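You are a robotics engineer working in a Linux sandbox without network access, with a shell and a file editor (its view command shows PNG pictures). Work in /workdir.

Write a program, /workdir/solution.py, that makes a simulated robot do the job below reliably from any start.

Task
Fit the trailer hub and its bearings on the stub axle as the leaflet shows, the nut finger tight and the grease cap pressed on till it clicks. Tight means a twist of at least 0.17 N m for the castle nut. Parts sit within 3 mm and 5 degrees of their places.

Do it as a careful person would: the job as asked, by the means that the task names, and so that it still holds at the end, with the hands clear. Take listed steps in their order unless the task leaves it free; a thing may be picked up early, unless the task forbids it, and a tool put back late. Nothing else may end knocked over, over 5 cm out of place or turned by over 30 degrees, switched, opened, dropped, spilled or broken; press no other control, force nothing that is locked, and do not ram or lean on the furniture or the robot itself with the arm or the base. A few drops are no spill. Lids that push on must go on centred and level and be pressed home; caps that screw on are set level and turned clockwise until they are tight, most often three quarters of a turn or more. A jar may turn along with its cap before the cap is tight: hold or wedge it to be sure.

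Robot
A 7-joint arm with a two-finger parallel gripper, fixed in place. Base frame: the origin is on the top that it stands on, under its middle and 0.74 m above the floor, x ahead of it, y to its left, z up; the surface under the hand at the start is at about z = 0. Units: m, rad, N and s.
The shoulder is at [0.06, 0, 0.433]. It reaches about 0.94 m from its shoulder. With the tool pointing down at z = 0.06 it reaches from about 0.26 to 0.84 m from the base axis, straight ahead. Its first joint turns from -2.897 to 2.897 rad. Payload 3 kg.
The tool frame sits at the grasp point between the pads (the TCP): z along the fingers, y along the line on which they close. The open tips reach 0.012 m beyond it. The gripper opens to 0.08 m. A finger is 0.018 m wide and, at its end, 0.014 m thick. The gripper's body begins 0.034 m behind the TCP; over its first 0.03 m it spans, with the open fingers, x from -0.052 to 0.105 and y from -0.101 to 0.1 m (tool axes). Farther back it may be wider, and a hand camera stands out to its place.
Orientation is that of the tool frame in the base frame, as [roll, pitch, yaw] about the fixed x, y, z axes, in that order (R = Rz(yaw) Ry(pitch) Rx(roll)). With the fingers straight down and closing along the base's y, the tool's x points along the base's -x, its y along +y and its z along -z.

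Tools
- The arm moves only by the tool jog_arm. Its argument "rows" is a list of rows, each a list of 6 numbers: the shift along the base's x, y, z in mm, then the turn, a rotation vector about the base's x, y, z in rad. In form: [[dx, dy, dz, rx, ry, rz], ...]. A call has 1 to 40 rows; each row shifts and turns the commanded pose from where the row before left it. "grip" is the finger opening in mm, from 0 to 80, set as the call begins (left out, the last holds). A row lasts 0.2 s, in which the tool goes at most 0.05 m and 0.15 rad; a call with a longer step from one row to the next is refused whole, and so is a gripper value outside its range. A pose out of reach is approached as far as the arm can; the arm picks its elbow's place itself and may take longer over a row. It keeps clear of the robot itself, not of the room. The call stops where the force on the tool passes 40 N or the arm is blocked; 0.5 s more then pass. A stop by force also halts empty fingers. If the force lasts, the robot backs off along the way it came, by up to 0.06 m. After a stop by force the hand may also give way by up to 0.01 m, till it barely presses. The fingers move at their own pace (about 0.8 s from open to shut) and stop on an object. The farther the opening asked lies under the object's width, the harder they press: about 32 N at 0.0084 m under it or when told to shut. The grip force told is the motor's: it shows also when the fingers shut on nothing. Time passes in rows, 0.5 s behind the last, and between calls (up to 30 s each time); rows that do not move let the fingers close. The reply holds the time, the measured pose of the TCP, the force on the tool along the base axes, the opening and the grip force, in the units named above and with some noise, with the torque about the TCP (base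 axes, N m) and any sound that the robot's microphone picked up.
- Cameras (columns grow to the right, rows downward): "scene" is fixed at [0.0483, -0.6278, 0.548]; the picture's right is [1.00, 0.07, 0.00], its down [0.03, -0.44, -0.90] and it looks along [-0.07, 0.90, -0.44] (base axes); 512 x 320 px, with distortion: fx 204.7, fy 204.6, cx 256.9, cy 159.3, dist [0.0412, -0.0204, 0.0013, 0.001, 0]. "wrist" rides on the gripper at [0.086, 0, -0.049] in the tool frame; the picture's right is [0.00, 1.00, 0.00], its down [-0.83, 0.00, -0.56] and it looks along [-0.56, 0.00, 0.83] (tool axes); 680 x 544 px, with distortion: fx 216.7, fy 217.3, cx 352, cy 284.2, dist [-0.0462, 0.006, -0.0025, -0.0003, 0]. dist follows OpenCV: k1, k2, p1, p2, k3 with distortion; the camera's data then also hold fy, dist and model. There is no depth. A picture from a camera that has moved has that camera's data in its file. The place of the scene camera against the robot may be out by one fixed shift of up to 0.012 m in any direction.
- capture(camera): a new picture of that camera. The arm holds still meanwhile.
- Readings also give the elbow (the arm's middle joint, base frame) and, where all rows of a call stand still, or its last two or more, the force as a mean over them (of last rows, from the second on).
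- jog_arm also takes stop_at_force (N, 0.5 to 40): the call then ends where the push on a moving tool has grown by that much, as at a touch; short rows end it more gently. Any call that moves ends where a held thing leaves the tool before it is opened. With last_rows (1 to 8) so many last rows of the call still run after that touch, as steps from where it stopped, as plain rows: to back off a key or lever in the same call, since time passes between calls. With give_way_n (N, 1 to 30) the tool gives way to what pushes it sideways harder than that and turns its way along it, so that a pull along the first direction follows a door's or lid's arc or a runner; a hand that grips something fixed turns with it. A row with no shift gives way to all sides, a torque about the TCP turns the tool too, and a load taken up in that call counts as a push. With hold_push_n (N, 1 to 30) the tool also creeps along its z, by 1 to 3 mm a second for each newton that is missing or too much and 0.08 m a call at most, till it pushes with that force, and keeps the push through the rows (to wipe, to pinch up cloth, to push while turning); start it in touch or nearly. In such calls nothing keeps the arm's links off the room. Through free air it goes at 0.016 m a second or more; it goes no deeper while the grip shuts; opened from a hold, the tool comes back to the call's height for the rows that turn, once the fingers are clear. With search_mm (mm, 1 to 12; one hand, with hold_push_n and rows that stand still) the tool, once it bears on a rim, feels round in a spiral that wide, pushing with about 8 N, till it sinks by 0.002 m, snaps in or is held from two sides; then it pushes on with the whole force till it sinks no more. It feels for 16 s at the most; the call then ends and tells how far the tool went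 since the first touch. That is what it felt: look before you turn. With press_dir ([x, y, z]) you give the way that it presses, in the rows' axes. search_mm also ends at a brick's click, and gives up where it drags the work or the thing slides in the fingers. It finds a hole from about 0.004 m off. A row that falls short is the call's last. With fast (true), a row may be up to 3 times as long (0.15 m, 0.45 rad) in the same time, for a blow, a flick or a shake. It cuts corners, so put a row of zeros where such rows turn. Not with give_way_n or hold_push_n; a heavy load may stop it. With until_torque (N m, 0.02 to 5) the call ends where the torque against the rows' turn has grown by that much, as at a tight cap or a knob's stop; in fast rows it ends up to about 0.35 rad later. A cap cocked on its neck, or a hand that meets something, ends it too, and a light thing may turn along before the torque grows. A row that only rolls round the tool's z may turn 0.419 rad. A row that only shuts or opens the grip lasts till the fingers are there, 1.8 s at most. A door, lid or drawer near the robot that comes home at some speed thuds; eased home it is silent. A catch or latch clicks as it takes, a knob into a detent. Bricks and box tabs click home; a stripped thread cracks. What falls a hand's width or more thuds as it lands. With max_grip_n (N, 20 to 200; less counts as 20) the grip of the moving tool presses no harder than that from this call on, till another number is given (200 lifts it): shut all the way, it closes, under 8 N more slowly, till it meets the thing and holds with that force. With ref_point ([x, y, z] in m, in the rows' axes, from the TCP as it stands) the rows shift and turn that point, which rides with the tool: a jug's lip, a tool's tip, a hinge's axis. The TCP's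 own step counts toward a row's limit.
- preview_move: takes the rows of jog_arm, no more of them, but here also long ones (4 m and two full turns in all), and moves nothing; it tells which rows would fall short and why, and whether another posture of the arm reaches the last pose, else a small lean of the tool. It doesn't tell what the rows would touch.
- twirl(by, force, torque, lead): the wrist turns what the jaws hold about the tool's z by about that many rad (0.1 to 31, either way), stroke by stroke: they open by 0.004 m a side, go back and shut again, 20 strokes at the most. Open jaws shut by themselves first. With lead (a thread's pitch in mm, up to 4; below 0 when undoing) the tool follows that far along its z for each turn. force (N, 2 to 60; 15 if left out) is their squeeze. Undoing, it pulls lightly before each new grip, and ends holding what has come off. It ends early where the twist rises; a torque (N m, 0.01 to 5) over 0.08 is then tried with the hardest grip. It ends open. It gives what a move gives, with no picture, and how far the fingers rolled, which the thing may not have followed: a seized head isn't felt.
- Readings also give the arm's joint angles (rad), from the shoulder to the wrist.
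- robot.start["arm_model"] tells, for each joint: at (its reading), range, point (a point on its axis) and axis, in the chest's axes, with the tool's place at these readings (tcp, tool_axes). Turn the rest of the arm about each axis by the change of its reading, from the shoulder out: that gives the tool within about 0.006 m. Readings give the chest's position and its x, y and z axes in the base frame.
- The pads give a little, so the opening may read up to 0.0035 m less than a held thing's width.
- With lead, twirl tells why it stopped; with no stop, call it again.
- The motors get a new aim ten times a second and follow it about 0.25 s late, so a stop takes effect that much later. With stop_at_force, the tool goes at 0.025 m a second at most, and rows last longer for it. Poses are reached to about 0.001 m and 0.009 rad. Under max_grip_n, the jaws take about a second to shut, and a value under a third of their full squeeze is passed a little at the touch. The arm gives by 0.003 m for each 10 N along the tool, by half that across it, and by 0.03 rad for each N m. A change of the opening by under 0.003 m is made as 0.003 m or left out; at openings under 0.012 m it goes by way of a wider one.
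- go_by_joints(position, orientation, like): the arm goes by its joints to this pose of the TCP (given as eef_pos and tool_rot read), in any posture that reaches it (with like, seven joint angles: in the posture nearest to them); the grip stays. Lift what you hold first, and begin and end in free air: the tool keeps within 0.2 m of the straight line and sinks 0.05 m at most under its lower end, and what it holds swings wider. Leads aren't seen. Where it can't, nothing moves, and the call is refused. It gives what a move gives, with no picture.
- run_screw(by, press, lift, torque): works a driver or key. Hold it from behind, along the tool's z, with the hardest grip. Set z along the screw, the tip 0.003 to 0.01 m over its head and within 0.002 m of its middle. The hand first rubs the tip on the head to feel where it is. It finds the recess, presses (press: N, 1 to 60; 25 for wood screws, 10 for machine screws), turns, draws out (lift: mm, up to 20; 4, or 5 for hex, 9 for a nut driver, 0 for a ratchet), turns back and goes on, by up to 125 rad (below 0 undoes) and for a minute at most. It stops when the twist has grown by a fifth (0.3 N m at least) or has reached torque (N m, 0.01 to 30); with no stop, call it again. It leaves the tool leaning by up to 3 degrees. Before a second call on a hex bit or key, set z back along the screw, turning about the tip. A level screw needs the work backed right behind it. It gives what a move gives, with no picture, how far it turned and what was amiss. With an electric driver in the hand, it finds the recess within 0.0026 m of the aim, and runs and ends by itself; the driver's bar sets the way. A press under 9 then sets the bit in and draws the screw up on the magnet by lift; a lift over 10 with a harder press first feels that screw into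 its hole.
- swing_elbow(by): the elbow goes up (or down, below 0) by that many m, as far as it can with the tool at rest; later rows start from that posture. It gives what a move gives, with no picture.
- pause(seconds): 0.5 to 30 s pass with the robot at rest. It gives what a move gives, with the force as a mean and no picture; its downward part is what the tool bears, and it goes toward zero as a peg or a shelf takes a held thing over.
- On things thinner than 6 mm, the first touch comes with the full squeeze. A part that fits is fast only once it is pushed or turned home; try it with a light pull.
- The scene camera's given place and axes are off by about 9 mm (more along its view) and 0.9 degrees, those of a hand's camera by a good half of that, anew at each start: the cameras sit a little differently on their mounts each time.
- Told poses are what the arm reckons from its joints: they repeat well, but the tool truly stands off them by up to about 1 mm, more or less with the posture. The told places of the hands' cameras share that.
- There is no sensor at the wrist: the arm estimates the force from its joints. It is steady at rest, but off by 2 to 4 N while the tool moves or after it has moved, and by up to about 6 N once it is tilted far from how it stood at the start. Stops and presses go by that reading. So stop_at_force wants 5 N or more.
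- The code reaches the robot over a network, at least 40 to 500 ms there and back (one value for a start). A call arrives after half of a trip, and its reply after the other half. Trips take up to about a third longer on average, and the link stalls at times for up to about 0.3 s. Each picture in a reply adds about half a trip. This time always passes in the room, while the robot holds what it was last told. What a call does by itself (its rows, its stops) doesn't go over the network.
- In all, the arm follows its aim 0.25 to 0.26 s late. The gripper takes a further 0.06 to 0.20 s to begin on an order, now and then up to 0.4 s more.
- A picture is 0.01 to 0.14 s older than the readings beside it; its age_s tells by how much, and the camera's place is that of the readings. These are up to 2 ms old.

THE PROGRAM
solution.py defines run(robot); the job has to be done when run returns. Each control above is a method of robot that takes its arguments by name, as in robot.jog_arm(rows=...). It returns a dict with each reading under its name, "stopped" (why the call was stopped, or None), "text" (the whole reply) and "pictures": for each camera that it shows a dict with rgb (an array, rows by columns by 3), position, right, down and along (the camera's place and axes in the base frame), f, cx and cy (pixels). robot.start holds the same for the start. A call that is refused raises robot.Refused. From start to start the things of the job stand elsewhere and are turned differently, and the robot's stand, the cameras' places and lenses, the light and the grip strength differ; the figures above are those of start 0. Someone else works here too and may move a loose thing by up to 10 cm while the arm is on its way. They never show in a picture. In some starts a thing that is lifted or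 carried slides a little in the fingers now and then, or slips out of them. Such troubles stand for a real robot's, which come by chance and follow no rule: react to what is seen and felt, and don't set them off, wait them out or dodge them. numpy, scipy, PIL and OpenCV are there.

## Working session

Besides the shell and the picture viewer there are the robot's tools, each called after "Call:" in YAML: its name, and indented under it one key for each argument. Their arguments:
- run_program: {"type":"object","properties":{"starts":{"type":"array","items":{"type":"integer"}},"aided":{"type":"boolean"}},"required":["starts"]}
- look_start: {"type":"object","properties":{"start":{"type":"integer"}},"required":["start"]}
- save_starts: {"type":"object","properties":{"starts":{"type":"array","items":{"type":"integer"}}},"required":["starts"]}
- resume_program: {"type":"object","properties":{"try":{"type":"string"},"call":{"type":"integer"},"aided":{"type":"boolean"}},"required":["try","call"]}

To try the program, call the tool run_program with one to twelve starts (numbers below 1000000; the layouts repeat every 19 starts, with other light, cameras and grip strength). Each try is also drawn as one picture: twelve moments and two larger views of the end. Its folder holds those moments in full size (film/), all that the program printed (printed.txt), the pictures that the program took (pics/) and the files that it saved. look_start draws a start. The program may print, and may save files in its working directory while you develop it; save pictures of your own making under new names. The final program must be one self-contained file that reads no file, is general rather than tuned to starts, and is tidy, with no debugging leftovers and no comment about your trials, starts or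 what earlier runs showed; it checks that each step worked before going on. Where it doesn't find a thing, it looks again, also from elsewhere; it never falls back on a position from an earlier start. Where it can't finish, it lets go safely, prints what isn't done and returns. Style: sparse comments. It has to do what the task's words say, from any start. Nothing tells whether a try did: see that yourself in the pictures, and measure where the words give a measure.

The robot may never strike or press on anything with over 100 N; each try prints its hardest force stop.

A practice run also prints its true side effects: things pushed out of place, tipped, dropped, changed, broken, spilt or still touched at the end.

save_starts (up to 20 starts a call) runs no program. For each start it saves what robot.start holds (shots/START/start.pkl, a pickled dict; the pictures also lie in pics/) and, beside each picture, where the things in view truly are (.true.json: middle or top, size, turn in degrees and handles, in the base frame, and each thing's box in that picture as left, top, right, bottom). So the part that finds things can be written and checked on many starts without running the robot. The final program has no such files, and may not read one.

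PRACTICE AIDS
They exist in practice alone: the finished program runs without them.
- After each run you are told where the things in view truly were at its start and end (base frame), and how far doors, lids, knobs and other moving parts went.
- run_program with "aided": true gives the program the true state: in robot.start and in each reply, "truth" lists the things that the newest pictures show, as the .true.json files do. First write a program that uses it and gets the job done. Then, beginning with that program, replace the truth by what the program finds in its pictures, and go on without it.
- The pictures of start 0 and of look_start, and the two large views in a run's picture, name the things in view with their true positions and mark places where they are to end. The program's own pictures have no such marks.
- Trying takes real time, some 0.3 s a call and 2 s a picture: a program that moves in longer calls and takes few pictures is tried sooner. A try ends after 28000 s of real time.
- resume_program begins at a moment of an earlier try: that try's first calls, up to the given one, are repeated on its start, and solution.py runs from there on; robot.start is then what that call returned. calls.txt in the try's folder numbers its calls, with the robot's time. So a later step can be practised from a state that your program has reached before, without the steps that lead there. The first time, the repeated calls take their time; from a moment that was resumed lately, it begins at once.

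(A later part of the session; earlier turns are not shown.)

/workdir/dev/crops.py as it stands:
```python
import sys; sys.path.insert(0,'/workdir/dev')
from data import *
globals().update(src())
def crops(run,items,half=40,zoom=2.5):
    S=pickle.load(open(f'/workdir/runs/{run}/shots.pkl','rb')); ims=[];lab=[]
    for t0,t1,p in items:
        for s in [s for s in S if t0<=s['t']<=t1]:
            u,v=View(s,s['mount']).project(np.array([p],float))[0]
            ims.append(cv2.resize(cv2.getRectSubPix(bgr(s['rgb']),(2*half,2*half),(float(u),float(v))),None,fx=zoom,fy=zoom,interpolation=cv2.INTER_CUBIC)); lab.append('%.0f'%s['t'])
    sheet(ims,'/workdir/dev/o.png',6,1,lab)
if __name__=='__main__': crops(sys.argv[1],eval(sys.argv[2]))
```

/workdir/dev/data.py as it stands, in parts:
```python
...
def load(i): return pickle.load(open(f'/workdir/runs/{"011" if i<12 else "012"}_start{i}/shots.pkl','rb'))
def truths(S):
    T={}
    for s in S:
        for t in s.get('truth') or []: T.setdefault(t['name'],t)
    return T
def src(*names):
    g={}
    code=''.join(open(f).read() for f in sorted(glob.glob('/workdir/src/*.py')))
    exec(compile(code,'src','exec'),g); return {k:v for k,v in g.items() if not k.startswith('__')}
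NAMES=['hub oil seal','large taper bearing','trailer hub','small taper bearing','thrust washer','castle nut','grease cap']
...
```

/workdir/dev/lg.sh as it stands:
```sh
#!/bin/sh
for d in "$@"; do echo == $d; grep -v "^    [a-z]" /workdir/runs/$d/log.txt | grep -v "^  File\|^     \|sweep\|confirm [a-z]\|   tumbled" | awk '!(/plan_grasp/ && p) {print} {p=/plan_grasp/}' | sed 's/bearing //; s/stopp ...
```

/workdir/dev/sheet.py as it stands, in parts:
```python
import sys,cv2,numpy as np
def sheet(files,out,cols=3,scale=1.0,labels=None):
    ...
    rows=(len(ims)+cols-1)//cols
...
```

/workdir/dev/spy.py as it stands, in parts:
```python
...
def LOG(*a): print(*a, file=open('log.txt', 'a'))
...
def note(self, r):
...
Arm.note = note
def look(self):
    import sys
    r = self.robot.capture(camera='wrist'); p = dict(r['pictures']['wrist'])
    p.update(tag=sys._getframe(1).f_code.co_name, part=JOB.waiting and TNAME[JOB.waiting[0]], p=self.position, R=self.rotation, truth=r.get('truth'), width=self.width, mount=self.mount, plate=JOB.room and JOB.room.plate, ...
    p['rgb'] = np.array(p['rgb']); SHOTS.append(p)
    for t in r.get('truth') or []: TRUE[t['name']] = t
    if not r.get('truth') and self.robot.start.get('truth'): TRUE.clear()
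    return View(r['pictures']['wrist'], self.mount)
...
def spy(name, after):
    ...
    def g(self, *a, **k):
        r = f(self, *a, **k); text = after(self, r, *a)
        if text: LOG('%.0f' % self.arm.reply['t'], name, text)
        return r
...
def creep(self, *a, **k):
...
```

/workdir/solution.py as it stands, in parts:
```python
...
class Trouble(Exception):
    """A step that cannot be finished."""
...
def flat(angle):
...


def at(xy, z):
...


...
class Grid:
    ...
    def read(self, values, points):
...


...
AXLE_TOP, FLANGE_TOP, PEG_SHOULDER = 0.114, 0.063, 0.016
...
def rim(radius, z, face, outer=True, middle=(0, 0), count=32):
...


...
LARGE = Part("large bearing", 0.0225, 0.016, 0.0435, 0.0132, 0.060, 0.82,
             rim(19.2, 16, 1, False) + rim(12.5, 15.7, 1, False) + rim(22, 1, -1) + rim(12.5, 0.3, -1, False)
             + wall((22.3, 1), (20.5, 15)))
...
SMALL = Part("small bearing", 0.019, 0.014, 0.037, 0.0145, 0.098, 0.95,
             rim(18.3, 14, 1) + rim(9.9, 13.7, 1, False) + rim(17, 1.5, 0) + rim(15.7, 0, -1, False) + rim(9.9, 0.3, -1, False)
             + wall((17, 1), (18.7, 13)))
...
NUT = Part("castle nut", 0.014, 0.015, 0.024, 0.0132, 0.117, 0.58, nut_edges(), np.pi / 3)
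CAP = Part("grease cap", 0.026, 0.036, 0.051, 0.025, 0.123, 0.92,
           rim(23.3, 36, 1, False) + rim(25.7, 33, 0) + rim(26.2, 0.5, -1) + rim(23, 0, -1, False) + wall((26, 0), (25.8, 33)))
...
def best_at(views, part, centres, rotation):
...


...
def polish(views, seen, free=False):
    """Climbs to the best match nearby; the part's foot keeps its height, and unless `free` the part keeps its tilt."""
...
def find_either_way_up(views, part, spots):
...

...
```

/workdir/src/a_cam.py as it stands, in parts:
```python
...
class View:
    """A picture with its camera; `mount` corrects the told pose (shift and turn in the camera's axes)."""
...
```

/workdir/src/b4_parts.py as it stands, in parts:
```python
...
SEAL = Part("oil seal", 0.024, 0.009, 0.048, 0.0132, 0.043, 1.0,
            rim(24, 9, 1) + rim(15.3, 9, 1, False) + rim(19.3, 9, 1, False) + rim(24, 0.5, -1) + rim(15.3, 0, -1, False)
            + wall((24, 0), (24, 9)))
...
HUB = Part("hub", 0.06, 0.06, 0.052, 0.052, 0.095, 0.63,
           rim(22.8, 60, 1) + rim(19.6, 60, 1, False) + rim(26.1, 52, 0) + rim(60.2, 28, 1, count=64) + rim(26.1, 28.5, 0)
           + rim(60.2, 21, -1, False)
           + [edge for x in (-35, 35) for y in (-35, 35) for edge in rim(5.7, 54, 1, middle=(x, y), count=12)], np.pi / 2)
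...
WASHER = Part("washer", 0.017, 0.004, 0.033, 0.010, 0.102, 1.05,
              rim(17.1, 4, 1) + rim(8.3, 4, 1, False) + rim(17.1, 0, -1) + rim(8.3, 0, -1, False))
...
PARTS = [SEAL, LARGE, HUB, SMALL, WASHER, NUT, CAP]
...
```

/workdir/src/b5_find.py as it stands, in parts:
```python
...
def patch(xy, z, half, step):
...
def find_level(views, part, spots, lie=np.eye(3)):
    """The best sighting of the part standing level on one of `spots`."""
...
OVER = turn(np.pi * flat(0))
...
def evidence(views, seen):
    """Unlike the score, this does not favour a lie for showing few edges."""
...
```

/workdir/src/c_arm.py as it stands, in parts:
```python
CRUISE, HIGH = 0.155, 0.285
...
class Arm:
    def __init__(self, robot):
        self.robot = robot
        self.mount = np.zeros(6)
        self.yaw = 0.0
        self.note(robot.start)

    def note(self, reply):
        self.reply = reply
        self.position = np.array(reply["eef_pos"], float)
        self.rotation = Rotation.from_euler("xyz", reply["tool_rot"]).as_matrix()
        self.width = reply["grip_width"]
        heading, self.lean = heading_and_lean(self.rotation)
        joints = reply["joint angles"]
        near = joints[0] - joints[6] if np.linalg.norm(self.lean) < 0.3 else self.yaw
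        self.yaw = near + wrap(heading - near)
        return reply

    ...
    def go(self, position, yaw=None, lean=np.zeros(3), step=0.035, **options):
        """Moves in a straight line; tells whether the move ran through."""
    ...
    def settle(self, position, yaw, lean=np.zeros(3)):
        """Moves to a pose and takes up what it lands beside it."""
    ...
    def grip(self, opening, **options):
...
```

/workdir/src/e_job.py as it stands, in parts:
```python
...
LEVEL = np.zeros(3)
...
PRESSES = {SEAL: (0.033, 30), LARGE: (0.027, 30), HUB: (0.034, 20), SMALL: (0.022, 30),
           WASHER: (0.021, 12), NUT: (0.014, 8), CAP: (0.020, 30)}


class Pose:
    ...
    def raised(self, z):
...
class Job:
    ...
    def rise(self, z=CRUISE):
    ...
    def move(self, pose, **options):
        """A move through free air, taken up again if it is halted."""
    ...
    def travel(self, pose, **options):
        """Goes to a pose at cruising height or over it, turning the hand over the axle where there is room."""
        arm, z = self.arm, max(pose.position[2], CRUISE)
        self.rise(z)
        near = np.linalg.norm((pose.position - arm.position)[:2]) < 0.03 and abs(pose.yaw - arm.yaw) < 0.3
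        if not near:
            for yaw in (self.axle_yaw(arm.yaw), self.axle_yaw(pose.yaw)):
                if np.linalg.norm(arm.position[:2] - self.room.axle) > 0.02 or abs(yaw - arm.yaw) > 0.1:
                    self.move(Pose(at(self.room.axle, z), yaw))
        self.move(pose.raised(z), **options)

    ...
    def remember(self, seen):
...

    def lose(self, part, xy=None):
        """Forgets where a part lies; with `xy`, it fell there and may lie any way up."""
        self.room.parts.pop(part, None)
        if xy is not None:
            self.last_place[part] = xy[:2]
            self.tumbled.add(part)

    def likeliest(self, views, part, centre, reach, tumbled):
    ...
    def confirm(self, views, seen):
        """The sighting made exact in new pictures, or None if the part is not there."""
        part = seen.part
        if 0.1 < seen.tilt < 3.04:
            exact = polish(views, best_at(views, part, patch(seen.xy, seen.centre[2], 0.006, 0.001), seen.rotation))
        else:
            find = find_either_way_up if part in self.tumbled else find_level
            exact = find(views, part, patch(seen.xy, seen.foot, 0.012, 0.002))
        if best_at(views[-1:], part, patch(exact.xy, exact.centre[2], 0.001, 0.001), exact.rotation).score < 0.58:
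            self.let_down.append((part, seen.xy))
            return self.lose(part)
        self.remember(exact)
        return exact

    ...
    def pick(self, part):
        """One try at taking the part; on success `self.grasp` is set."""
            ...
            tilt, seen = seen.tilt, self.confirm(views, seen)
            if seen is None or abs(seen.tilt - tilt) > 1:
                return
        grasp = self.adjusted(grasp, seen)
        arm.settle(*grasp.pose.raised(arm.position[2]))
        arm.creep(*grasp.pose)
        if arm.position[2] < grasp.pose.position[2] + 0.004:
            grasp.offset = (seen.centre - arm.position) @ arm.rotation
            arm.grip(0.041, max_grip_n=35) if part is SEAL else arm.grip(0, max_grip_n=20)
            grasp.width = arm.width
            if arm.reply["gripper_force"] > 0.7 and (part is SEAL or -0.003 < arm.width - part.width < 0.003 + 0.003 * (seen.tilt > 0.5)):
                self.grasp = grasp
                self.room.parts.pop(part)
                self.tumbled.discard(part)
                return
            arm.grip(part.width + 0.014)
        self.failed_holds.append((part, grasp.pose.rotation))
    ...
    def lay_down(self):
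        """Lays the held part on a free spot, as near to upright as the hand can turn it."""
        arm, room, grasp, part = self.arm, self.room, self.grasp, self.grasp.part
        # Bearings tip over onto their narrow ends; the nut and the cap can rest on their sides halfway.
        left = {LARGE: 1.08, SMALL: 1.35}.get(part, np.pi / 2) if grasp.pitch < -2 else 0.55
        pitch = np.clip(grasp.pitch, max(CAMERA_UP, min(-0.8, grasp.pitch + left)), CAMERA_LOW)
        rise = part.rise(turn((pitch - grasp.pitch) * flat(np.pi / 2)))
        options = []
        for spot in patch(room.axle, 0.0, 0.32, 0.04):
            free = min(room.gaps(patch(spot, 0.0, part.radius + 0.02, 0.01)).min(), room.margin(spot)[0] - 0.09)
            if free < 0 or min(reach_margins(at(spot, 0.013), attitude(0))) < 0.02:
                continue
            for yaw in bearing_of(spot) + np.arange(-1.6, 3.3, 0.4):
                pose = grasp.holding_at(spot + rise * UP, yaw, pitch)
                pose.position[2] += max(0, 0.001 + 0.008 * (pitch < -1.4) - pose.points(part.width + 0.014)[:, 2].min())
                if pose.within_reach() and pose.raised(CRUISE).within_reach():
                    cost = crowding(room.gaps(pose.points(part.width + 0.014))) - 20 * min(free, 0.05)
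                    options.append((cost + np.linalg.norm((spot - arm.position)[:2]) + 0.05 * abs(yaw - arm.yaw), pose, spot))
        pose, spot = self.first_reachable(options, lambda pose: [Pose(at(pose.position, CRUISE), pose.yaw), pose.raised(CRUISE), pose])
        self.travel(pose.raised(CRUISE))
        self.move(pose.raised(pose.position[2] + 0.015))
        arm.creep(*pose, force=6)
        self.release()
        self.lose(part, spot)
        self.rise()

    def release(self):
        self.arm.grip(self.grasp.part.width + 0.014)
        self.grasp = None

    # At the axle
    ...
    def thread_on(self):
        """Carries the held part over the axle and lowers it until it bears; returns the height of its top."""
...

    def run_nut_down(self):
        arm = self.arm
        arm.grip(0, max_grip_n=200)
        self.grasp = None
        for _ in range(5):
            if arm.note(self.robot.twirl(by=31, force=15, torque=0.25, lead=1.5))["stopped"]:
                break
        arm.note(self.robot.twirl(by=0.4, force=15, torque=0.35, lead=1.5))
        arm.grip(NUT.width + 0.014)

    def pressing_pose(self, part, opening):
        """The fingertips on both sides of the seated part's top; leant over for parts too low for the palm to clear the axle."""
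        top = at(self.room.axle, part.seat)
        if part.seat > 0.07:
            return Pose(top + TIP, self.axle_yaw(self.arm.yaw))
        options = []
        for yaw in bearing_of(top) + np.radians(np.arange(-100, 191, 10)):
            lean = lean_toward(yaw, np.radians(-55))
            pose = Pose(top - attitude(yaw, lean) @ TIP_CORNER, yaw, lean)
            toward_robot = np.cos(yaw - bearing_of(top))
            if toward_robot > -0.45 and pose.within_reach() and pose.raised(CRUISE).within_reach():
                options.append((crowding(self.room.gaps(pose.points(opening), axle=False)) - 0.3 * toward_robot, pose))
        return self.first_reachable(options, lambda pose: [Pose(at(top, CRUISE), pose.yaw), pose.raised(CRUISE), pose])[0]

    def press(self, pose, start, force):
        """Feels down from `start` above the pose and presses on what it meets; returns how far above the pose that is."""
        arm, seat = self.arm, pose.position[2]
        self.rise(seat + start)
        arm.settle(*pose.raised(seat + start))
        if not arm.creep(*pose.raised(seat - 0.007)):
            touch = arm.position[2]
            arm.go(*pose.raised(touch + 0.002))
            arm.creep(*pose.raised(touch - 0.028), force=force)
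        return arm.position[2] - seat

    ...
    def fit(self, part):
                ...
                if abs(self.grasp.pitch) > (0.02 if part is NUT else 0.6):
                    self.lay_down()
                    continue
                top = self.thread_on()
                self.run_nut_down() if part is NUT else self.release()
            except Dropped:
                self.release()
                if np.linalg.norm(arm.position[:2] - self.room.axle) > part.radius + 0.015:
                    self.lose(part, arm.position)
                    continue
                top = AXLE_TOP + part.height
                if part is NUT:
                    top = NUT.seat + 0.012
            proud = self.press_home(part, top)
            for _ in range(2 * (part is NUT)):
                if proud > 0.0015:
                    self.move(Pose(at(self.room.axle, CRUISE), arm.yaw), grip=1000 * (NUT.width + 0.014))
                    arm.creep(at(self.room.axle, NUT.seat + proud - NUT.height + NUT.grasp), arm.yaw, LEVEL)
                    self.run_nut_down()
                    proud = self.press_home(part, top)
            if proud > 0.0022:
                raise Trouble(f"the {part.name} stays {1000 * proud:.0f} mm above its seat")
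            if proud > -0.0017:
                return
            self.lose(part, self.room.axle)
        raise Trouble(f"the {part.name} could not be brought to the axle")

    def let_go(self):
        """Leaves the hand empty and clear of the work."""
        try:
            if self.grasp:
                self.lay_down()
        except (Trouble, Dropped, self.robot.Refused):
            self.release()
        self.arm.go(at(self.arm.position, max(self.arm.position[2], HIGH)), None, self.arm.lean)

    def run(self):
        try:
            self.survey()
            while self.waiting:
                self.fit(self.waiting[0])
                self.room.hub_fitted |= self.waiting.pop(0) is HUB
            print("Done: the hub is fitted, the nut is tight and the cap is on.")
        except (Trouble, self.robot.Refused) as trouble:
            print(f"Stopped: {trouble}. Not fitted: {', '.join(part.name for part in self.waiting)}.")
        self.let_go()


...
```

View /workdir/runs/031_start63/film.png

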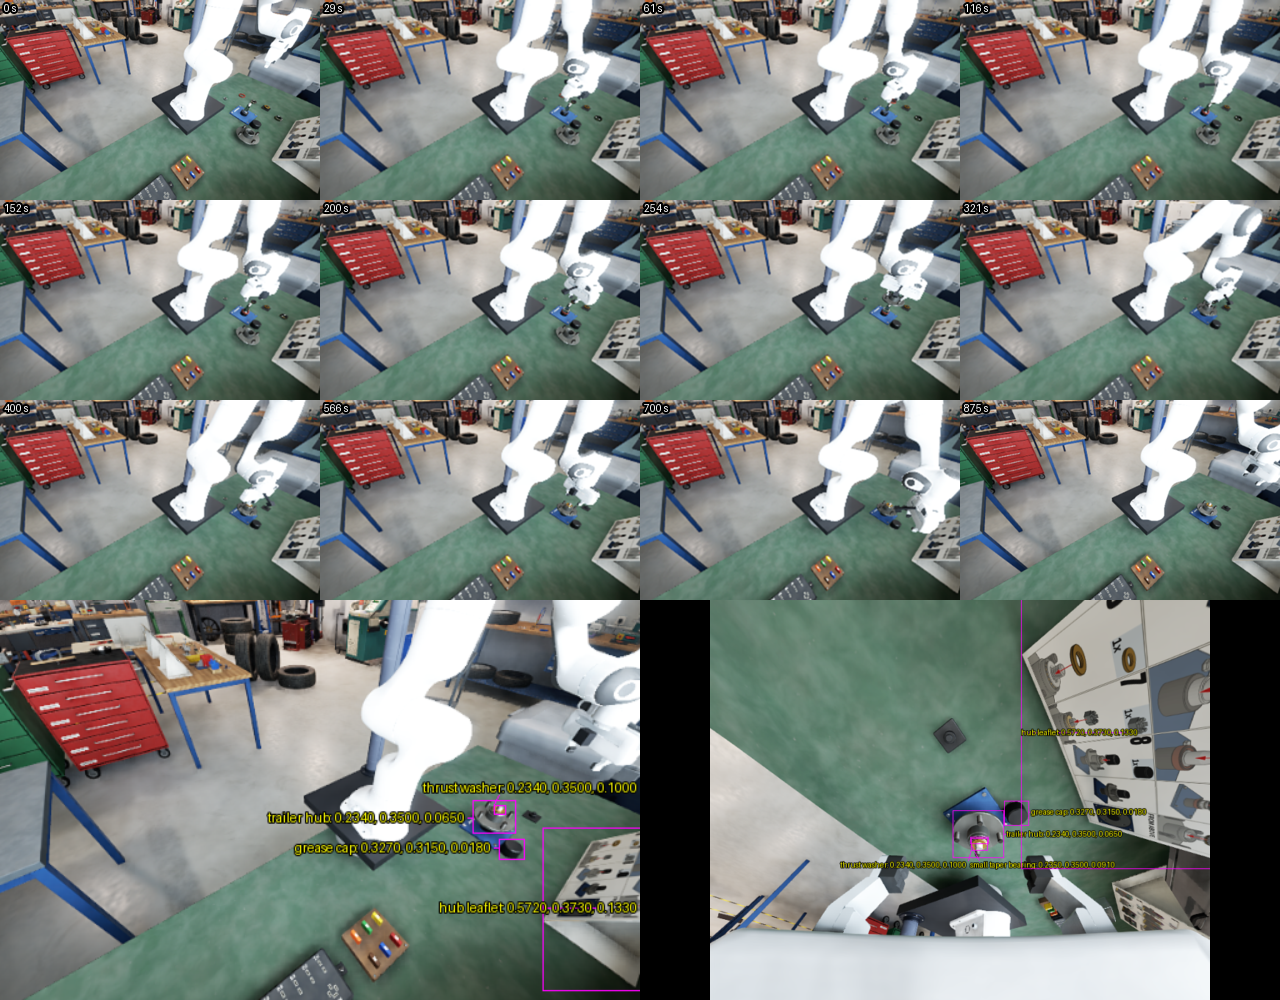

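```bash
cd /workdir && sh dev/lg.sh 031_start68 | tail -22; for s in 62 64 65 66 67 69 70 71; do sh dev/lg.sh 031_start$s | grep -v "twirl\|survey\|fit min\| pick [a-z].*width\|proud -0\.\|proud 0\.\|snap\|thread_on foot\|creep thread"; done
```

```text
641 pick castle nut width 0.0236 force 18.6 offset [-0.2 -0.2  5.2]
   creep thread_on False [-0.   0.2 21.1] 0.1238 [-1.8, 1.2, 0.0]
653 thread_on foot 0.1111 force [-1.8, 1.2, 0.0]
  twirl None 21.118 0.1185
  twirl None 15.882 0.1146
  twirl the twist at the wrist rose to 0.384 0.1143
  twirl the twist at the wrist rose to 0.017 0.1141
834 press_home castle nut proud 0.1
860 pick grease cap width 0.0508 force 17.7 offset [0.3 0.2 6.9]
   creep thread_on False [-0.3 -0.3 28.5] 0.1284 [-1.1, -0.8, 0.5]
   creep thread_on False [-0.6  0.2 29.2] 0.1291 [-1.9, 0.7, 3.9]
   creep thread_on False [ 0.4 -0.4 28.8] 0.1287 [0.4, -0.6, 2.4]
   creep thread_on False [ 0.9  0.2 34.7] 0.1346 [-0.4, 0.6, 1.0]
   creep thread_on False [ 0.6  0.8 28.6] 0.1285 [-1.5, 1.2, 3.0]
   creep thread_on False [-0.8  0.5 29.8] 0.1297 [-0.3, -0.4, 2.7]
   creep thread_on False [-0.3  0.8 35. ] 0.1349 [0.3, 0.0, 1.1]
   creep thread_on False [ 0.9  0.6 34.1] 0.134 [0.3, -0.5, -0.2]
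   creep thread_on False [-0.1  0.9 34.7] 0.1346 [-0.5, 0.4, 1.6]
   creep thread_on False [-0.1  0.  28.4] 0.1283 [-0.9, -0.2, 3.2]
968 thread_on foot 0.1034 force [-0.9, -0.2, 3.2]
  ~ 990.1 snap
992 press_home grease cap proud 0.4
== 031_start62
  unwound [ 1.6  0.6 -1.1  2.7  1.3  0.6  0.6] [ 0.3  0.2 -0.   2.2  0.   0.7 -0.8]
202 plan_grasp gap 0.063 yaw 0.05 pitch -0.26 lean 0.26
390 plan_grasp gap -0.009 yaw -0.58 pitch 0.00 lean 0.00
640 plan_grasp gap 0.006 yaw 3.22 pitch 0.09 lean 0.09
== 031_start64
  ! 251.1 stopped in row 10: the force on the tool passed its limit at 58 N (the readings are from after the stop); the  [0.316 0.
== 031_start65
114 press 5.3
125 press 2.6
138 press 7.0
149 press 4.8
162 press 2.6
172 press 6.7
263 plan_grasp gap 0.067 yaw 0.54 pitch -0.09 lean 0.09
  ! 332.4 stopped in row 16: the force on the tool passed its limit at 40 N (the readings are from after the stop); the  [0.485 0.
  ! 362.9 held thing left the tool [0.656 0.127 0.143] 0.0168
384 likeliest merit 1.30 small sc 0.96 tilt 0 at [0.648, 0.118, 0.007] err [1.7, -1.3, 0.0] true tilt 0
500 plan_grasp gap 0.005 yaw 0.84 pitch 0.17 lean 0.17
   creep lay_down False [ 0.7 -0.5  0.8] 0.0152 [-0.9, 1.8, 1.0]
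543 lay_down [ 0.406 -0.009] lean 0.18
563 likeliest merit 1.35 castle nut sc 1.00 tilt 0 at [0.407, -0.01, 0.008] err [1.3, -0.9, -0.5] true tilt 0
568 pick FAILED castle nut
568 plan_grasp gap 0.037 yaw 0.11 pitch -2.71 lean 0.44
577 pick FAILED castle nut
  unwound [ 1.3  0.5 -1.   2.7  2.3  0.4 -2. ] [ 0.2  0.2  0.1  2.2 -0.   0.7 -0.8]
== 031_start66
112 press 4.3
234 plan_grasp gap 0.073 yaw 0.71 pitch -0.09 lean 0.09
  ! 314.5 stopped in row 5: the force on the tool passed its limit at 40 N (the readings are from after the stop); the c [0.235 0.
430 plan_grasp gap 0.004 yaw -0.65 pitch 0.09 lean 0.09
478 lay_down [0.274 0.67 ] lean 0.18
499 likeliest merit 1.45 castle nut sc 1.10 tilt 0 at [0.274, 0.669, 0.008] err [-0.4, -0.6, -0.5] true tilt 0
  ! 674.1 the force on the tool passed its limit at 60 N (the readings are from after the stop); the commanded pose is n [0.235 0.
== 031_start67
  ! 253.6 stopped in row 6: the force on the tool passed its limit at 40 N (the readings are from after the stop); the c [0.449 0.
  ! 310.2 stopped in row 1: the force on the tool passed its limit at 40 N (the readings are from after the stop); the c [0.448 0.
== 031_start69
393 plan_grasp gap 0.006 yaw 2.09 pitch -0.17 lean 0.17
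434 lay_down [0.319 0.188] lean 0.17
455 likeliest merit 1.38 castle nut sc 1.03 tilt 0 at [0.318, 0.188, 0.008] err [-0.6, -0.0, -0.5] true tilt 0
== 031_start70
  ~ 56.5 thud
101 press_home oil seal proud -7.5
115 likeliest merit 1.27 oil seal sc 0.99 tilt 0 at [0.294, 0.562, 0.004]
190 press_home oil seal proud -6.8
204 likeliest merit 1.27 oil seal sc 1.00 tilt 0 at [0.296, 0.562, 0.004] err [0.8, -0.3, -0.5] true tilt 180
434 plan_grasp gap 0.005 yaw 3.31 pitch 0.35 lean 0.35
540 plan_grasp gap 0.029 yaw 2.94 pitch -0.17 lean 0.17
578 lay_down [0.105 0.699] lean 0.18
590 likeliest merit 1.38 castle nut sc 1.03 tilt 0 at [0.106, 0.7, 0.008] err [0.3, -0.3, -0.5] true tilt 0
808 plan_grasp gap 0.004 yaw -1.35 pitch 0.09 lean 0.09
== 031_start71
186 plan_grasp gap 0.064 yaw 0.20 pitch -0.17 lean 0.17
  ! 257.8 stopped in row 6: the force on the tool passed its limit at 40 N (the readings are from after the stop); the c [0.235 0.
```

```bash
cd /workdir && sed -n 9,32p runs/031_start70/log.txt | cut -c1-170; grep -n "25[01]\.\|24[89]\." runs/031_start64/calls.txt | cut -c1-260; grep -B4 -A3 "251.1" runs/031_start64/log.txt | cut -c1-250;  grep -B4 -A4 "674.1" runs/031_start66/log.txt | cut -c1-250; python3 dev/crops.py 031_start70 "[(30,45,(.301,.628,.005)),(100,225,(.295,.562,.005))]"
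```

```text
    castle nut sc 0.85 tilt 0 at [0.124, 0.779, 0.008] err [0.8, 0.7, -0.5] true tilt 0
42 confirm oil seal sc 1.03 tilt 0 at [0.3, 0.627, 0.004] err [-0.7, -0.8, -0.5] true tilt 0
52 pick oil seal width 0.0416 force 1.2 offset [-0.3  0.3  7.9]
  ~ 56.5 thud
101 press_home oil seal proud -7.5
115 sweep [0.185 0.499 0.154] [ 1.   0.4  0.2  2.3 -0.3  0.4 -2.8]
115 likeliest merit 1.27 oil seal sc 0.99 tilt 0 at [0.294, 0.562, 0.004]
135 confirm oil seal sc 1.01 tilt 0 at [0.293, 0.562, 0.004]
145 pick oil seal width 0.0416 force 1.5 offset [-0.9 -0.2  8. ]
190 press_home oil seal proud -6.8
204 sweep [0.184 0.499 0.155] [ 1.   0.4  0.2  2.3 -0.3  0.4 -2.8]
204 likeliest merit 1.27 oil seal sc 1.00 tilt 0 at [0.296, 0.562, 0.004] err [0.8, -0.3, -0.5] true tilt 180
224 confirm oil seal sc 1.02 tilt 0 at [0.294, 0.562, 0.004] err [-0.7, -0.1, -0.5] true tilt 180
233 pick oil seal width 0.0418 force 1.7 offset [-0.5 -0.3  9.1]
256 thread_on foot 0.0678 force [1.7, 0.8, 1.0]
291 press_home oil seal proud -0.2
291 fit min seal force 0.0
298 confirm large bearing sc 1.03 tilt 0 at [0.161, 0.677, 0.008] err [0.3, -1.1, 0.0] true tilt 0
311 pick large bearing width 0.0444 force 17.8 offset [-0.  -0.   5.6]
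332 thread_on foot 0.0672 force [3.8, -1.0, 2.7]
364 press_home large bearing proud 0.1
370 confirm hub sc 1.16 tilt 0 at [0.169, 0.319, 0.03] err [-0.7, -1.1, 0.0] true tilt 0
383 pick hub width 0.052 force 18.3 offset [ 0.   0.5 21.9]
416 thread_on foot 0.0348 force [4.0, 0.4, -3.8]
112:112 248.7 s jog_arm
113:113 251.1 s jog_arm
187 press_home large bearing proud -0.1
193 confirm hub sc 1.30 tilt 0 at [0.348, 0.681, 0.03] err [-0.8, 0.8, 0.0] true tilt 0
207 pick hub width 0.0518 force 19.2 offset [-0.2 -0.4 21.5]
238 thread_on foot 0.0348 force [0.4, 0.7, -4.9]
  ! 251.1 stopped in row 10: the force on the tool passed its limit at 58 N (the readings are from after the stop); the  [0.316 0.451 0.107] 0.0343
253 press_home hub proud 0.4
261 confirm small bearing sc 0.85 tilt 0 at [0.188, 0.299, 0.007] err [-0.5, 0.3, 0.0] true tilt 0
272 pick small bearing width 0.0366 force 18.0 offset [0.3 0.2 7.9]
   creep thread_on False [ 0.4 -0.1 20.5] 0.1235 [2.5, 0.8, -2.5]
533 thread_on foot 0.1105 force [2.5, 0.8, -2.5]
  twirl None 21.118 0.1185
  twirl None 15.708 0.1146
  ! 674.1 the force on the tool passed its limit at 60 N (the readings are from after the stop); the commanded pose is n [0.235 0.35  0.115] 0.0296
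  twirl the force on the tool passed i 0.0 0.1147
  twirl None 0.401 0.1146
700 press_home castle nut proud 0.4
709 confirm grease cap sc 0.85 tilt 0 at [0.378, 0.298, 0.018] err [-0.9, 0.2, 0.0] true tilt 0
```

View /workdir/dev/o.png

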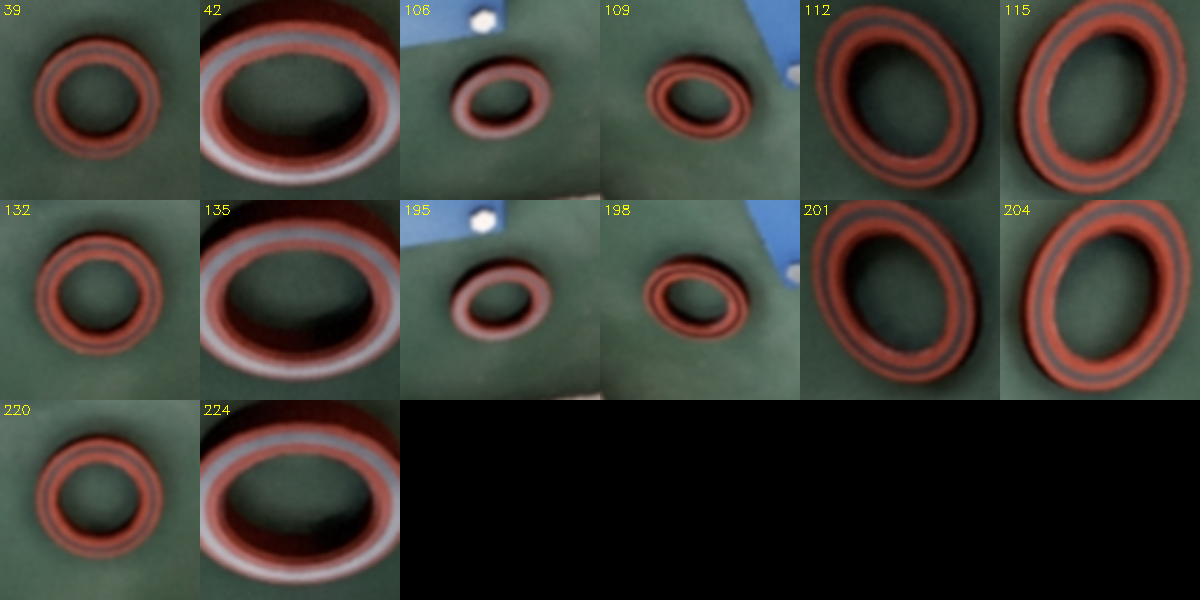

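```bash
cd /workdir && for s in 62 64 65 66 67 68 69 70 71; do echo "$s: $(grep 'twirl' runs/031_start$s/log.txt | sed 's/  twirl //; s/the twist at the wrist rose to/T/; s/the force on the tool passed i/F/' | tr '\n' '|') $(grep 'press_home castle' runs/031_start$s/log.txt | cut -d' ' -f6)"; done; grep -h "pick oil seal" runs/0{26,31}_*/log.txt | awk '{printf "(%s %s) ", $6,$8}'; echo; for s in 65 66 67 71; do grep -A1 "passed its limit" runs/031_start$s/log.txt | sed 's/(the readings.*measured one//' | cut -c1-140; done
```

```text
62: None 17.453 0.1193|None 15.708 0.1146|T 4.102 0.1142|T 0.017 0.1141| 0.1
64: None 20.769 0.1194|None 15.708 0.1154|T 1.501 0.1147|T 0.017 0.1145| -0.1
65: None 18.675 0.1206|None 15.708 0.1177|T 2.356 0.1167|T 0.017 0.1166| 0.1
66: None 21.118 0.1185|None 15.708 0.1146|F 0.0 0.1147|None 0.401 0.1146| 0.4
67: None 19.373 0.1192|None 15.533 0.1155|T 2.356 0.1145|T 0.017 0.1144| -0.1
68: None 21.118 0.1185|None 15.882 0.1146|T 0.384 0.1143|T 0.017 0.1141| 0.1
69: None 16.93 0.1196|None 15.708 0.1166|T 4.992 0.1149|T 0.017 0.1146| 0.2
70: None 18.85 0.1195|None 15.708 0.1153|T 2.461 0.1143|T 0.017 0.1141| 0.0
71: None 20.944 0.1179|None 15.708 0.1146|T 0.733 0.1145|T 0.017 0.1142| 0.2
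(0.0413 1.4) (0.0397 2.5) (0.04 2.5) (0.0415 2.5) (0.0397 1.8) (0.0395 2.5) (0.0413 2.1) (0.0394 2.9) (0.0394 2.8) (0.0414 1.4) (0.0403 2.0) (0.0405 1.6) (0.0416 1.2) (0.0416 1.5) (0.0418 1.7) (0.0403 2.0) 
  ! 332.4 stopped in row 16: the force on the tool passed its limit at 40 N (the readings are from after the stop); the  [0.485 0.151 0.107]
339 press_home hub proud -0.3
  ! 314.5 stopped in row 5: the force on the tool passed its limit at 40 N (the readings are from after the stop); the c [0.235 0.349 0.107]
317 press_home hub proud 0.1
--
  ! 674.1 the force on the tool passed its limit at 60 N (the readings are from after the stop); the commanded pose is n [0.235 0.35  0.115]
  twirl the force on the tool passed i 0.0 0.1147
  ! 253.6 stopped in row 6: the force on the tool passed its limit at 40 N (the readings are from after the stop); the c [0.449 0.187 0.107]
256 press_home hub proud 0.1
--
  ! 310.2 stopped in row 1: the force on the tool passed its limit at 40 N (the readings are from after the stop); the c [0.448 0.187 0.11 ]
312 press_home small bearing proud 0.0
  ! 257.8 stopped in row 6: the force on the tool passed its limit at 40 N (the readings are from after the stop); the c [0.235 0.351 0.107]
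260 press_home hub proud 0.1
```

```bash
cd /workdir && cat > dev/t_way.py <<'EOF'
import sys,time; sys.path.insert(0,'/workdir/dev')
from data import *
globals().update(src())
P=dict(zip(NAMES,PARTS)); out={}
for f in sorted(glob.glob('/workdir/runs/02[789]_*/shots.pkl')+glob.glob('/workdir/runs/03*_*/shots.pkl')):
    S=pickle.load(open(f,'rb'))
    for a,b in zip(S,S[1:]):
        if a['tag']==b['tag']=='pick' and a['part']==b['part'] and b['p'][2]<0.13<a['p'][2]:
            t=truths([b,a]).get(a['part']); part=P[a['part']]
            if not t or part in (SEAL,WASHER,HUB) or 5<t['tilt']<175 or np.linalg.norm(np.array(t['centre'][:2])-b['p'][:2])>0.05: continue
            V=[View(s,s['mount']) for s in (a,b)]; sp=patch(np.array(t['centre']),0.0,0.002,0.002); r=[]
            for W in (V[:1],V):
                r.append(evidence(W,find_level(W,part,sp,OVER))/evidence(W,find_level(W,part,sp)))
            out.setdefault((part.name,t['tilt']>90),[]).append(r)
for k,v in sorted(out.items()): print(k,'1 view',np.sort(np.array(v)[:,0]).round(2).tolist()[:: 1 if k[1] else -1][:8],'\n      2 views',np.sort(np.array(v)[:,1]).round(2).tolist()[:: 1 if k[1] else -1][:8],len(v))
EOF
python3 dev/t_way.py
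```

```text
('castle nut', False) 1 view [1.05, 0.99, 0.97, 0.95, 0.94, 0.88, 0.87, 0.86] 
      2 views [0.63, 0.53, 0.52, 0.5, 0.5, 0.5, 0.49, 0.48] 19
('castle nut', True) 1 view [1.29, 1.5, 1.73] 
      2 views [1.71, 1.86, 2.02] 3
('grease cap', False) 1 view [1.17, 1.15, 1.12, 1.11, 1.1, 1.1, 1.1, 0.99] 
      2 views [0.95, 0.95, 0.92, 0.91, 0.91, 0.89, 0.82, 0.8] 9
('large bearing', False) 1 view [0.88, 0.8, 0.77, 0.73, 0.72, 0.72, 0.7, 0.7] 
      2 views [0.86, 0.84, 0.75, 0.73, 0.69, 0.68, 0.66, 0.66] 16
('large bearing', True) 1 view [1.85, 1.89, 1.98, 2.01, 2.23, 2.3, 2.35, 2.36] 
      2 views [1.21, 1.44, 1.48, 1.67, 1.72, 1.82, 2.09, 2.12] 9
('small bearing', False) 1 view [0.78, 0.64, 0.61, 0.58, 0.57, 0.56, 0.52, 0.51] 
      2 views [0.65, 0.65, 0.65, 0.53, 0.5, 0.49, 0.47, 0.44] 13
```

```bash
cd /workdir && for s in 62 64 65 66 67 69 70 71; do echo "$s: $(sed -n '/pick grease cap/,$p' runs/031_start$s/log.txt | grep -v pick | tr -s ' ' | sed 's/force.*//; s/\[.*\]//' | tr '\n' '|' | cut -c1-200)"; done; grep -h "~" runs/031_*/log.txt | awk '{print $3}' | sort | uniq -c
```

```text
62:  creep thread_on False |684 thread_on foot 0.0880 | ~ 700.6 snap|703 press_home grease cap proud 0.6|
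64:  creep thread_on False |618 thread_on foot 0.0878 | ~ 632.9 snap|635 press_home grease cap proud 0.4|
65:  creep thread_on False |844 thread_on foot 0.0886 | ~ 859.1 snap|861 press_home grease cap proud 0.4|
66:  creep thread_on False |745 thread_on foot 0.0880 | ~ 763.1 snap|766 press_home grease cap proud 0.6|
67:  creep thread_on False |610 thread_on foot 0.0886 | ~ 625.8 snap|628 press_home grease cap proud 0.3|
69:  creep thread_on False |728 thread_on foot 0.0881 | ~ 747.4 snap|750 press_home grease cap proud 0.7|
70:  creep thread_on False |848 thread_on foot 0.0882 | ~ 863.5 snap|865 press_home grease cap proud 0.5|
71:  creep thread_on False |622 thread_on foot 0.0879 | ~ 640.0 snap|642 press_home grease cap proud 0.5|
      9 snap
      3 thud
```

```bash
cd /workdir && python3 - <<'EOF'
p='src/c_arm.py'; s=open(p).read()
s=s.replace("""        self.yaw = 0.0
        self.note(robot.start)
""","""        self.yaw = 0.0
        self.clicked = False
        self.note(robot.start)
""").replace("""        self.width = reply["grip_width"]
""","""        self.width = reply["grip_width"]
        self.clicked |= any(sound in str(reply.get("heard")) for sound in ("snap", "click"))
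""")
s=s.replace("""    def look(self):""","""    def twirl(self, by, torque):
        \"\"\"Turns the nut clockwise; tells whether the twist rose to `torque`.\"\"\"
        return "twist" in str(self.note(self.robot.twirl(by=by, force=15, torque=torque, lead=1.5))["stopped"])

    def look(self):""")
open(p,'w').write(s)
p='src/e_job.py'; s=open(p).read()
s=s.replace("""        arm, z = self.arm, max(pose.position[2], CRUISE)
        self.rise(z)
""","""        hanging = np.hypot(self.grasp.part.radius, self.grasp.part.grasp) if self.grasp else 0
        arm, z = self.arm, max(pose.position[2], CRUISE, AXLE_TOP + 0.01 + hanging)
        self.rise(z)
""")
s=s.replace('''    def lose(self, part, xy=None):
        """Forgets where a part lies; with `xy`, it fell there and may lie any way up."""
        self.room.parts.pop(part, None)
        if xy is not None:
            self.last_place[part] = xy[:2]
            self.tumbled.add(part)
''','''    def lose(self, part, near, fell):
        """Forgets where a part lies; if it `fell`, it may lie any way up."""
        self.room.parts.pop(part, None)
        self.last_place[part] = near[:2]
        if fell:
            self.tumbled.add(part)

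    def doubt(self, seen, fell=False):
        """Gives up a sighting that has led to nothing."""
        self.let_down.append((seen.part, seen.xy))
        self.lose(seen.part, seen.xy, fell)
''')
s=s.replace("""        part = seen.part
        if 0.1 < seen.tilt < 3.04:
            exact = polish(views, best_at(views, part, patch(seen.xy, seen.centre[2], 0.006, 0.001), seen.rotation))
        else:
            find = find_either_way_up if part in self.tumbled else find_level
            exact = find(views, part, patch(seen.xy, seen.foot, 0.012, 0.002))
""","""        part, spots = seen.part, patch(seen.xy, seen.foot, 0.012, 0.002)
        if 0.1 < seen.tilt < 3.04:
            exact = polish(views, best_at(views, part, patch(seen.xy, seen.centre[2], 0.006, 0.001), seen.rotation))
        elif part in self.tumbled and len(views) > 1:
            exact = find_either_way_up(views, part, spots)
        else:
            exact = find_level(views, part, spots, OVER if seen.tilt > 1 else np.eye(3))
""")
s=s.replace("""            self.let_down.append((part, seen.xy))
            return self.lose(part)
        self.remember(exact)""","""            return self.doubt(seen)
        self.remember(exact)""")
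s=s.replace("""                self.let_down.append((part, seen.xy))
                return self.lose(part)
""","""                return self.doubt(seen)
""")
s=s.replace("""        self.let_down.append((part, seen.xy))
        self.lose(part, seen.xy)
""","""        self.doubt(seen, fell=True)
""")
s=s.replace("self.lose(part, spot)\n","self.lose(part, spot, fell=abs(pitch - grasp.pitch) > 0.1)\n")
s=s.replace("self.lose(part, arm.position)\n","self.lose(part, arm.position, fell=True)\n")
s=s.replace("self.lose(part, self.room.axle)\n","self.lose(part, self.room.axle, fell=True)\n")
s=s.replace("arm.grip(0.041, max_grip_n=35)","arm.grip(0.0395, max_grip_n=35)")
old=s[s.index("    def run_nut_down"):s.index("    def pressing_pose")]
new='''    def run_nut_down(self):
        """Turns the nut between the fingers down its thread; tells whether it came tight."""
        arm = self.arm
        arm.grip(0, max_grip_n=200)
        self.grasp = None
        tight = any(arm.twirl(31, 0.25) for _ in range(5))
        arm.twirl(0.4, 0.35)
        arm.grip(NUT.width + 0.014)
        return tight

'''
s=s.replace(old,new)
old=s[s.index("    def press(self"):s.index("    def let_go")]
new='''    def press(self, part, pose, start, force):
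        """Feels down from `start` above the pose and presses on what it meets; returns how far above the pose that is."""
        arm, seat = self.arm, pose.position[2]
        self.rise(seat + start)
        arm.settle(*pose.raised(seat + start))
        if not arm.creep(*pose.raised(seat - 0.007)) and (part in PUSH_FITS or arm.position[2] > seat + 0.001):
            touch = arm.position[2]
            arm.go(*pose.raised(touch + 0.002))
            arm.creep(*pose.raised(touch - 0.028), force=force)
        return arm.position[2] - seat

    def press_home(self, part, top):
        """Presses the part down from `top`; returns how far above its seat it stays."""
        opening, force = PRESSES[part]
        self.rise(max(CRUISE, top + 0.025))
        cruise = self.arm.position[2]
        pose = self.pressing_pose(part, opening)
        self.move(Pose(at(self.room.axle, cruise), pose.yaw), grip=1000 * opening)
        self.arm.settle(*pose.raised(cruise))
        proud = self.press(part, pose, max(top - part.seat, 0) + 0.01, force)
        for _ in range(3):
            if part is NUT or proud < -0.0017 or (proud < 0.0013 and (part is not CAP or self.arm.clicked)):
                break
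            # A cocked part is levelled by pressing near its rim.
            for side in (1, -1):
                rim_pose = Pose(pose.position + side * 0.42 * min(part.radius, 0.024) * flat(pose.yaw), pose.yaw, pose.lean)
                self.press(part, rim_pose, proud + 0.01, force)
            proud = self.press(part, pose, proud + 0.01, force + 5)
        self.rise(cruise)
        self.move(Pose(at(self.room.axle, cruise), pose.yaw))
        return proud

    def tighten(self, top):
        """Runs down the nut, which lies on the thread or in the fingers; returns how far above its seat it stays."""
        arm = self.arm
        tight = self.grasp is not None and self.run_nut_down()
        for retry in range(3):
            proud = self.press_home(NUT, top)
            if proud < -0.0017 or (tight and proud < 0.0015) or retry == 2:
                break
            self.move(Pose(at(self.room.axle, CRUISE), arm.yaw), grip=1000 * (NUT.width + 0.014))
            arm.creep(at(self.room.axle, NUT.seat + proud - NUT.height + NUT.grasp), arm.yaw, LEVEL)
            tight = self.run_nut_down()
        if proud > -0.0017 and not tight:
            raise Trouble("the castle nut does not come tight")
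        return proud

    def fit(self, part):
        arm = self.arm
        for _ in range(14):
            self.pick(part)
            if self.grasp is None:
                continue
            arm.clicked = False
            try:
                if abs(self.grasp.pitch) > (0.02 if part is NUT else 0.6):
                    self.lay_down()
                    continue
                top = self.thread_on()
            except Dropped:
                self.release()
                if np.linalg.norm(arm.position[:2] - self.room.axle) > part.radius + 0.015:
                    self.lose(part, arm.position, fell=True)
                    continue
                top = AXLE_TOP + part.height
            if part is NUT:
                proud = self.tighten(top)
            else:
                self.release()
                proud = self.press_home(part, top)
            if proud > 0.0022:
                raise Trouble(f"the {part.name} stays {1000 * proud:.0f} mm above its seat")
            if proud < -0.0017:
                self.lose(part, self.room.axle, fell=True)
            elif part is CAP and not arm.clicked:
                raise Trouble("the grease cap does not click")
            else:
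                return
        raise Trouble(f"the {part.name} could not be brought to the axle")

'''
s=s.replace(old,new)
s=s.replace("""        self.arm.grip(self.grasp.part.width + 0.014)
        self.grasp = None
""","""        if self.grasp:
            self.arm.grip(self.grasp.part.width + 0.014)
        self.grasp = None
""")
s=s.replace("""           WASHER: (0.021, 12), NUT: (0.014, 8), CAP: (0.020, 30)}
""","""           WASHER: (0.021, 12), NUT: (0.014, 8), CAP: (0.020, 30)}
PUSH_FITS = (SEAL, LARGE, SMALL, CAP)
""")
s=s.replace("except (Trouble, self.robot.Refused) as trouble:","except Exception as trouble:")
open(p,'w').write(s)
p='dev/spy.py'; s=open(p).read()
s=s.replace("        r = f(self, *a, **k); text = after(self, r, *a)\n","""        try: r = f(self, *a, **k)
        except (Trouble, Dropped): raise
        except Exception:
            if name in ('fit', 'survey'): LOG(traceback.format_exc())
            raise
        text = after(self, r, *a)
""")
open(p,'w').write(s)
EOF
cat > dev/near.sh <<'EOF'
#!/bin/sh
# near misses only
for d in "$@"; do sh /workdir/dev/lg.sh $d | grep -v "twirl None\|twirl the twist\|survey\|fit min\| pick [a-z].*width\|proud -0\.\|proud 0\.\|snap\|thread_on foot\|creep thread\|plan_grasp gap 0\.[0-9]* yaw [-0-9.]* pitch -*0\.[0-3]\|overview\|unwound\|creep lay_down" | sed 's/stopped in row [0-9]*: //; s/the force on the tool passed its limit/force/; s/(the readings.*//; s/likeliest merit/L/; s/ true tilt/ tt/; s/held thing left the tool/slip/' | cut -c1-110; done
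EOF
cat src/*.py dev/spy.py > solution.py && python3 -c "import ast;ast.parse(open('solution.py').read())"; python3 -m pyflakes solution.py 2>/dev/null | head
```

```text
(no output)
```

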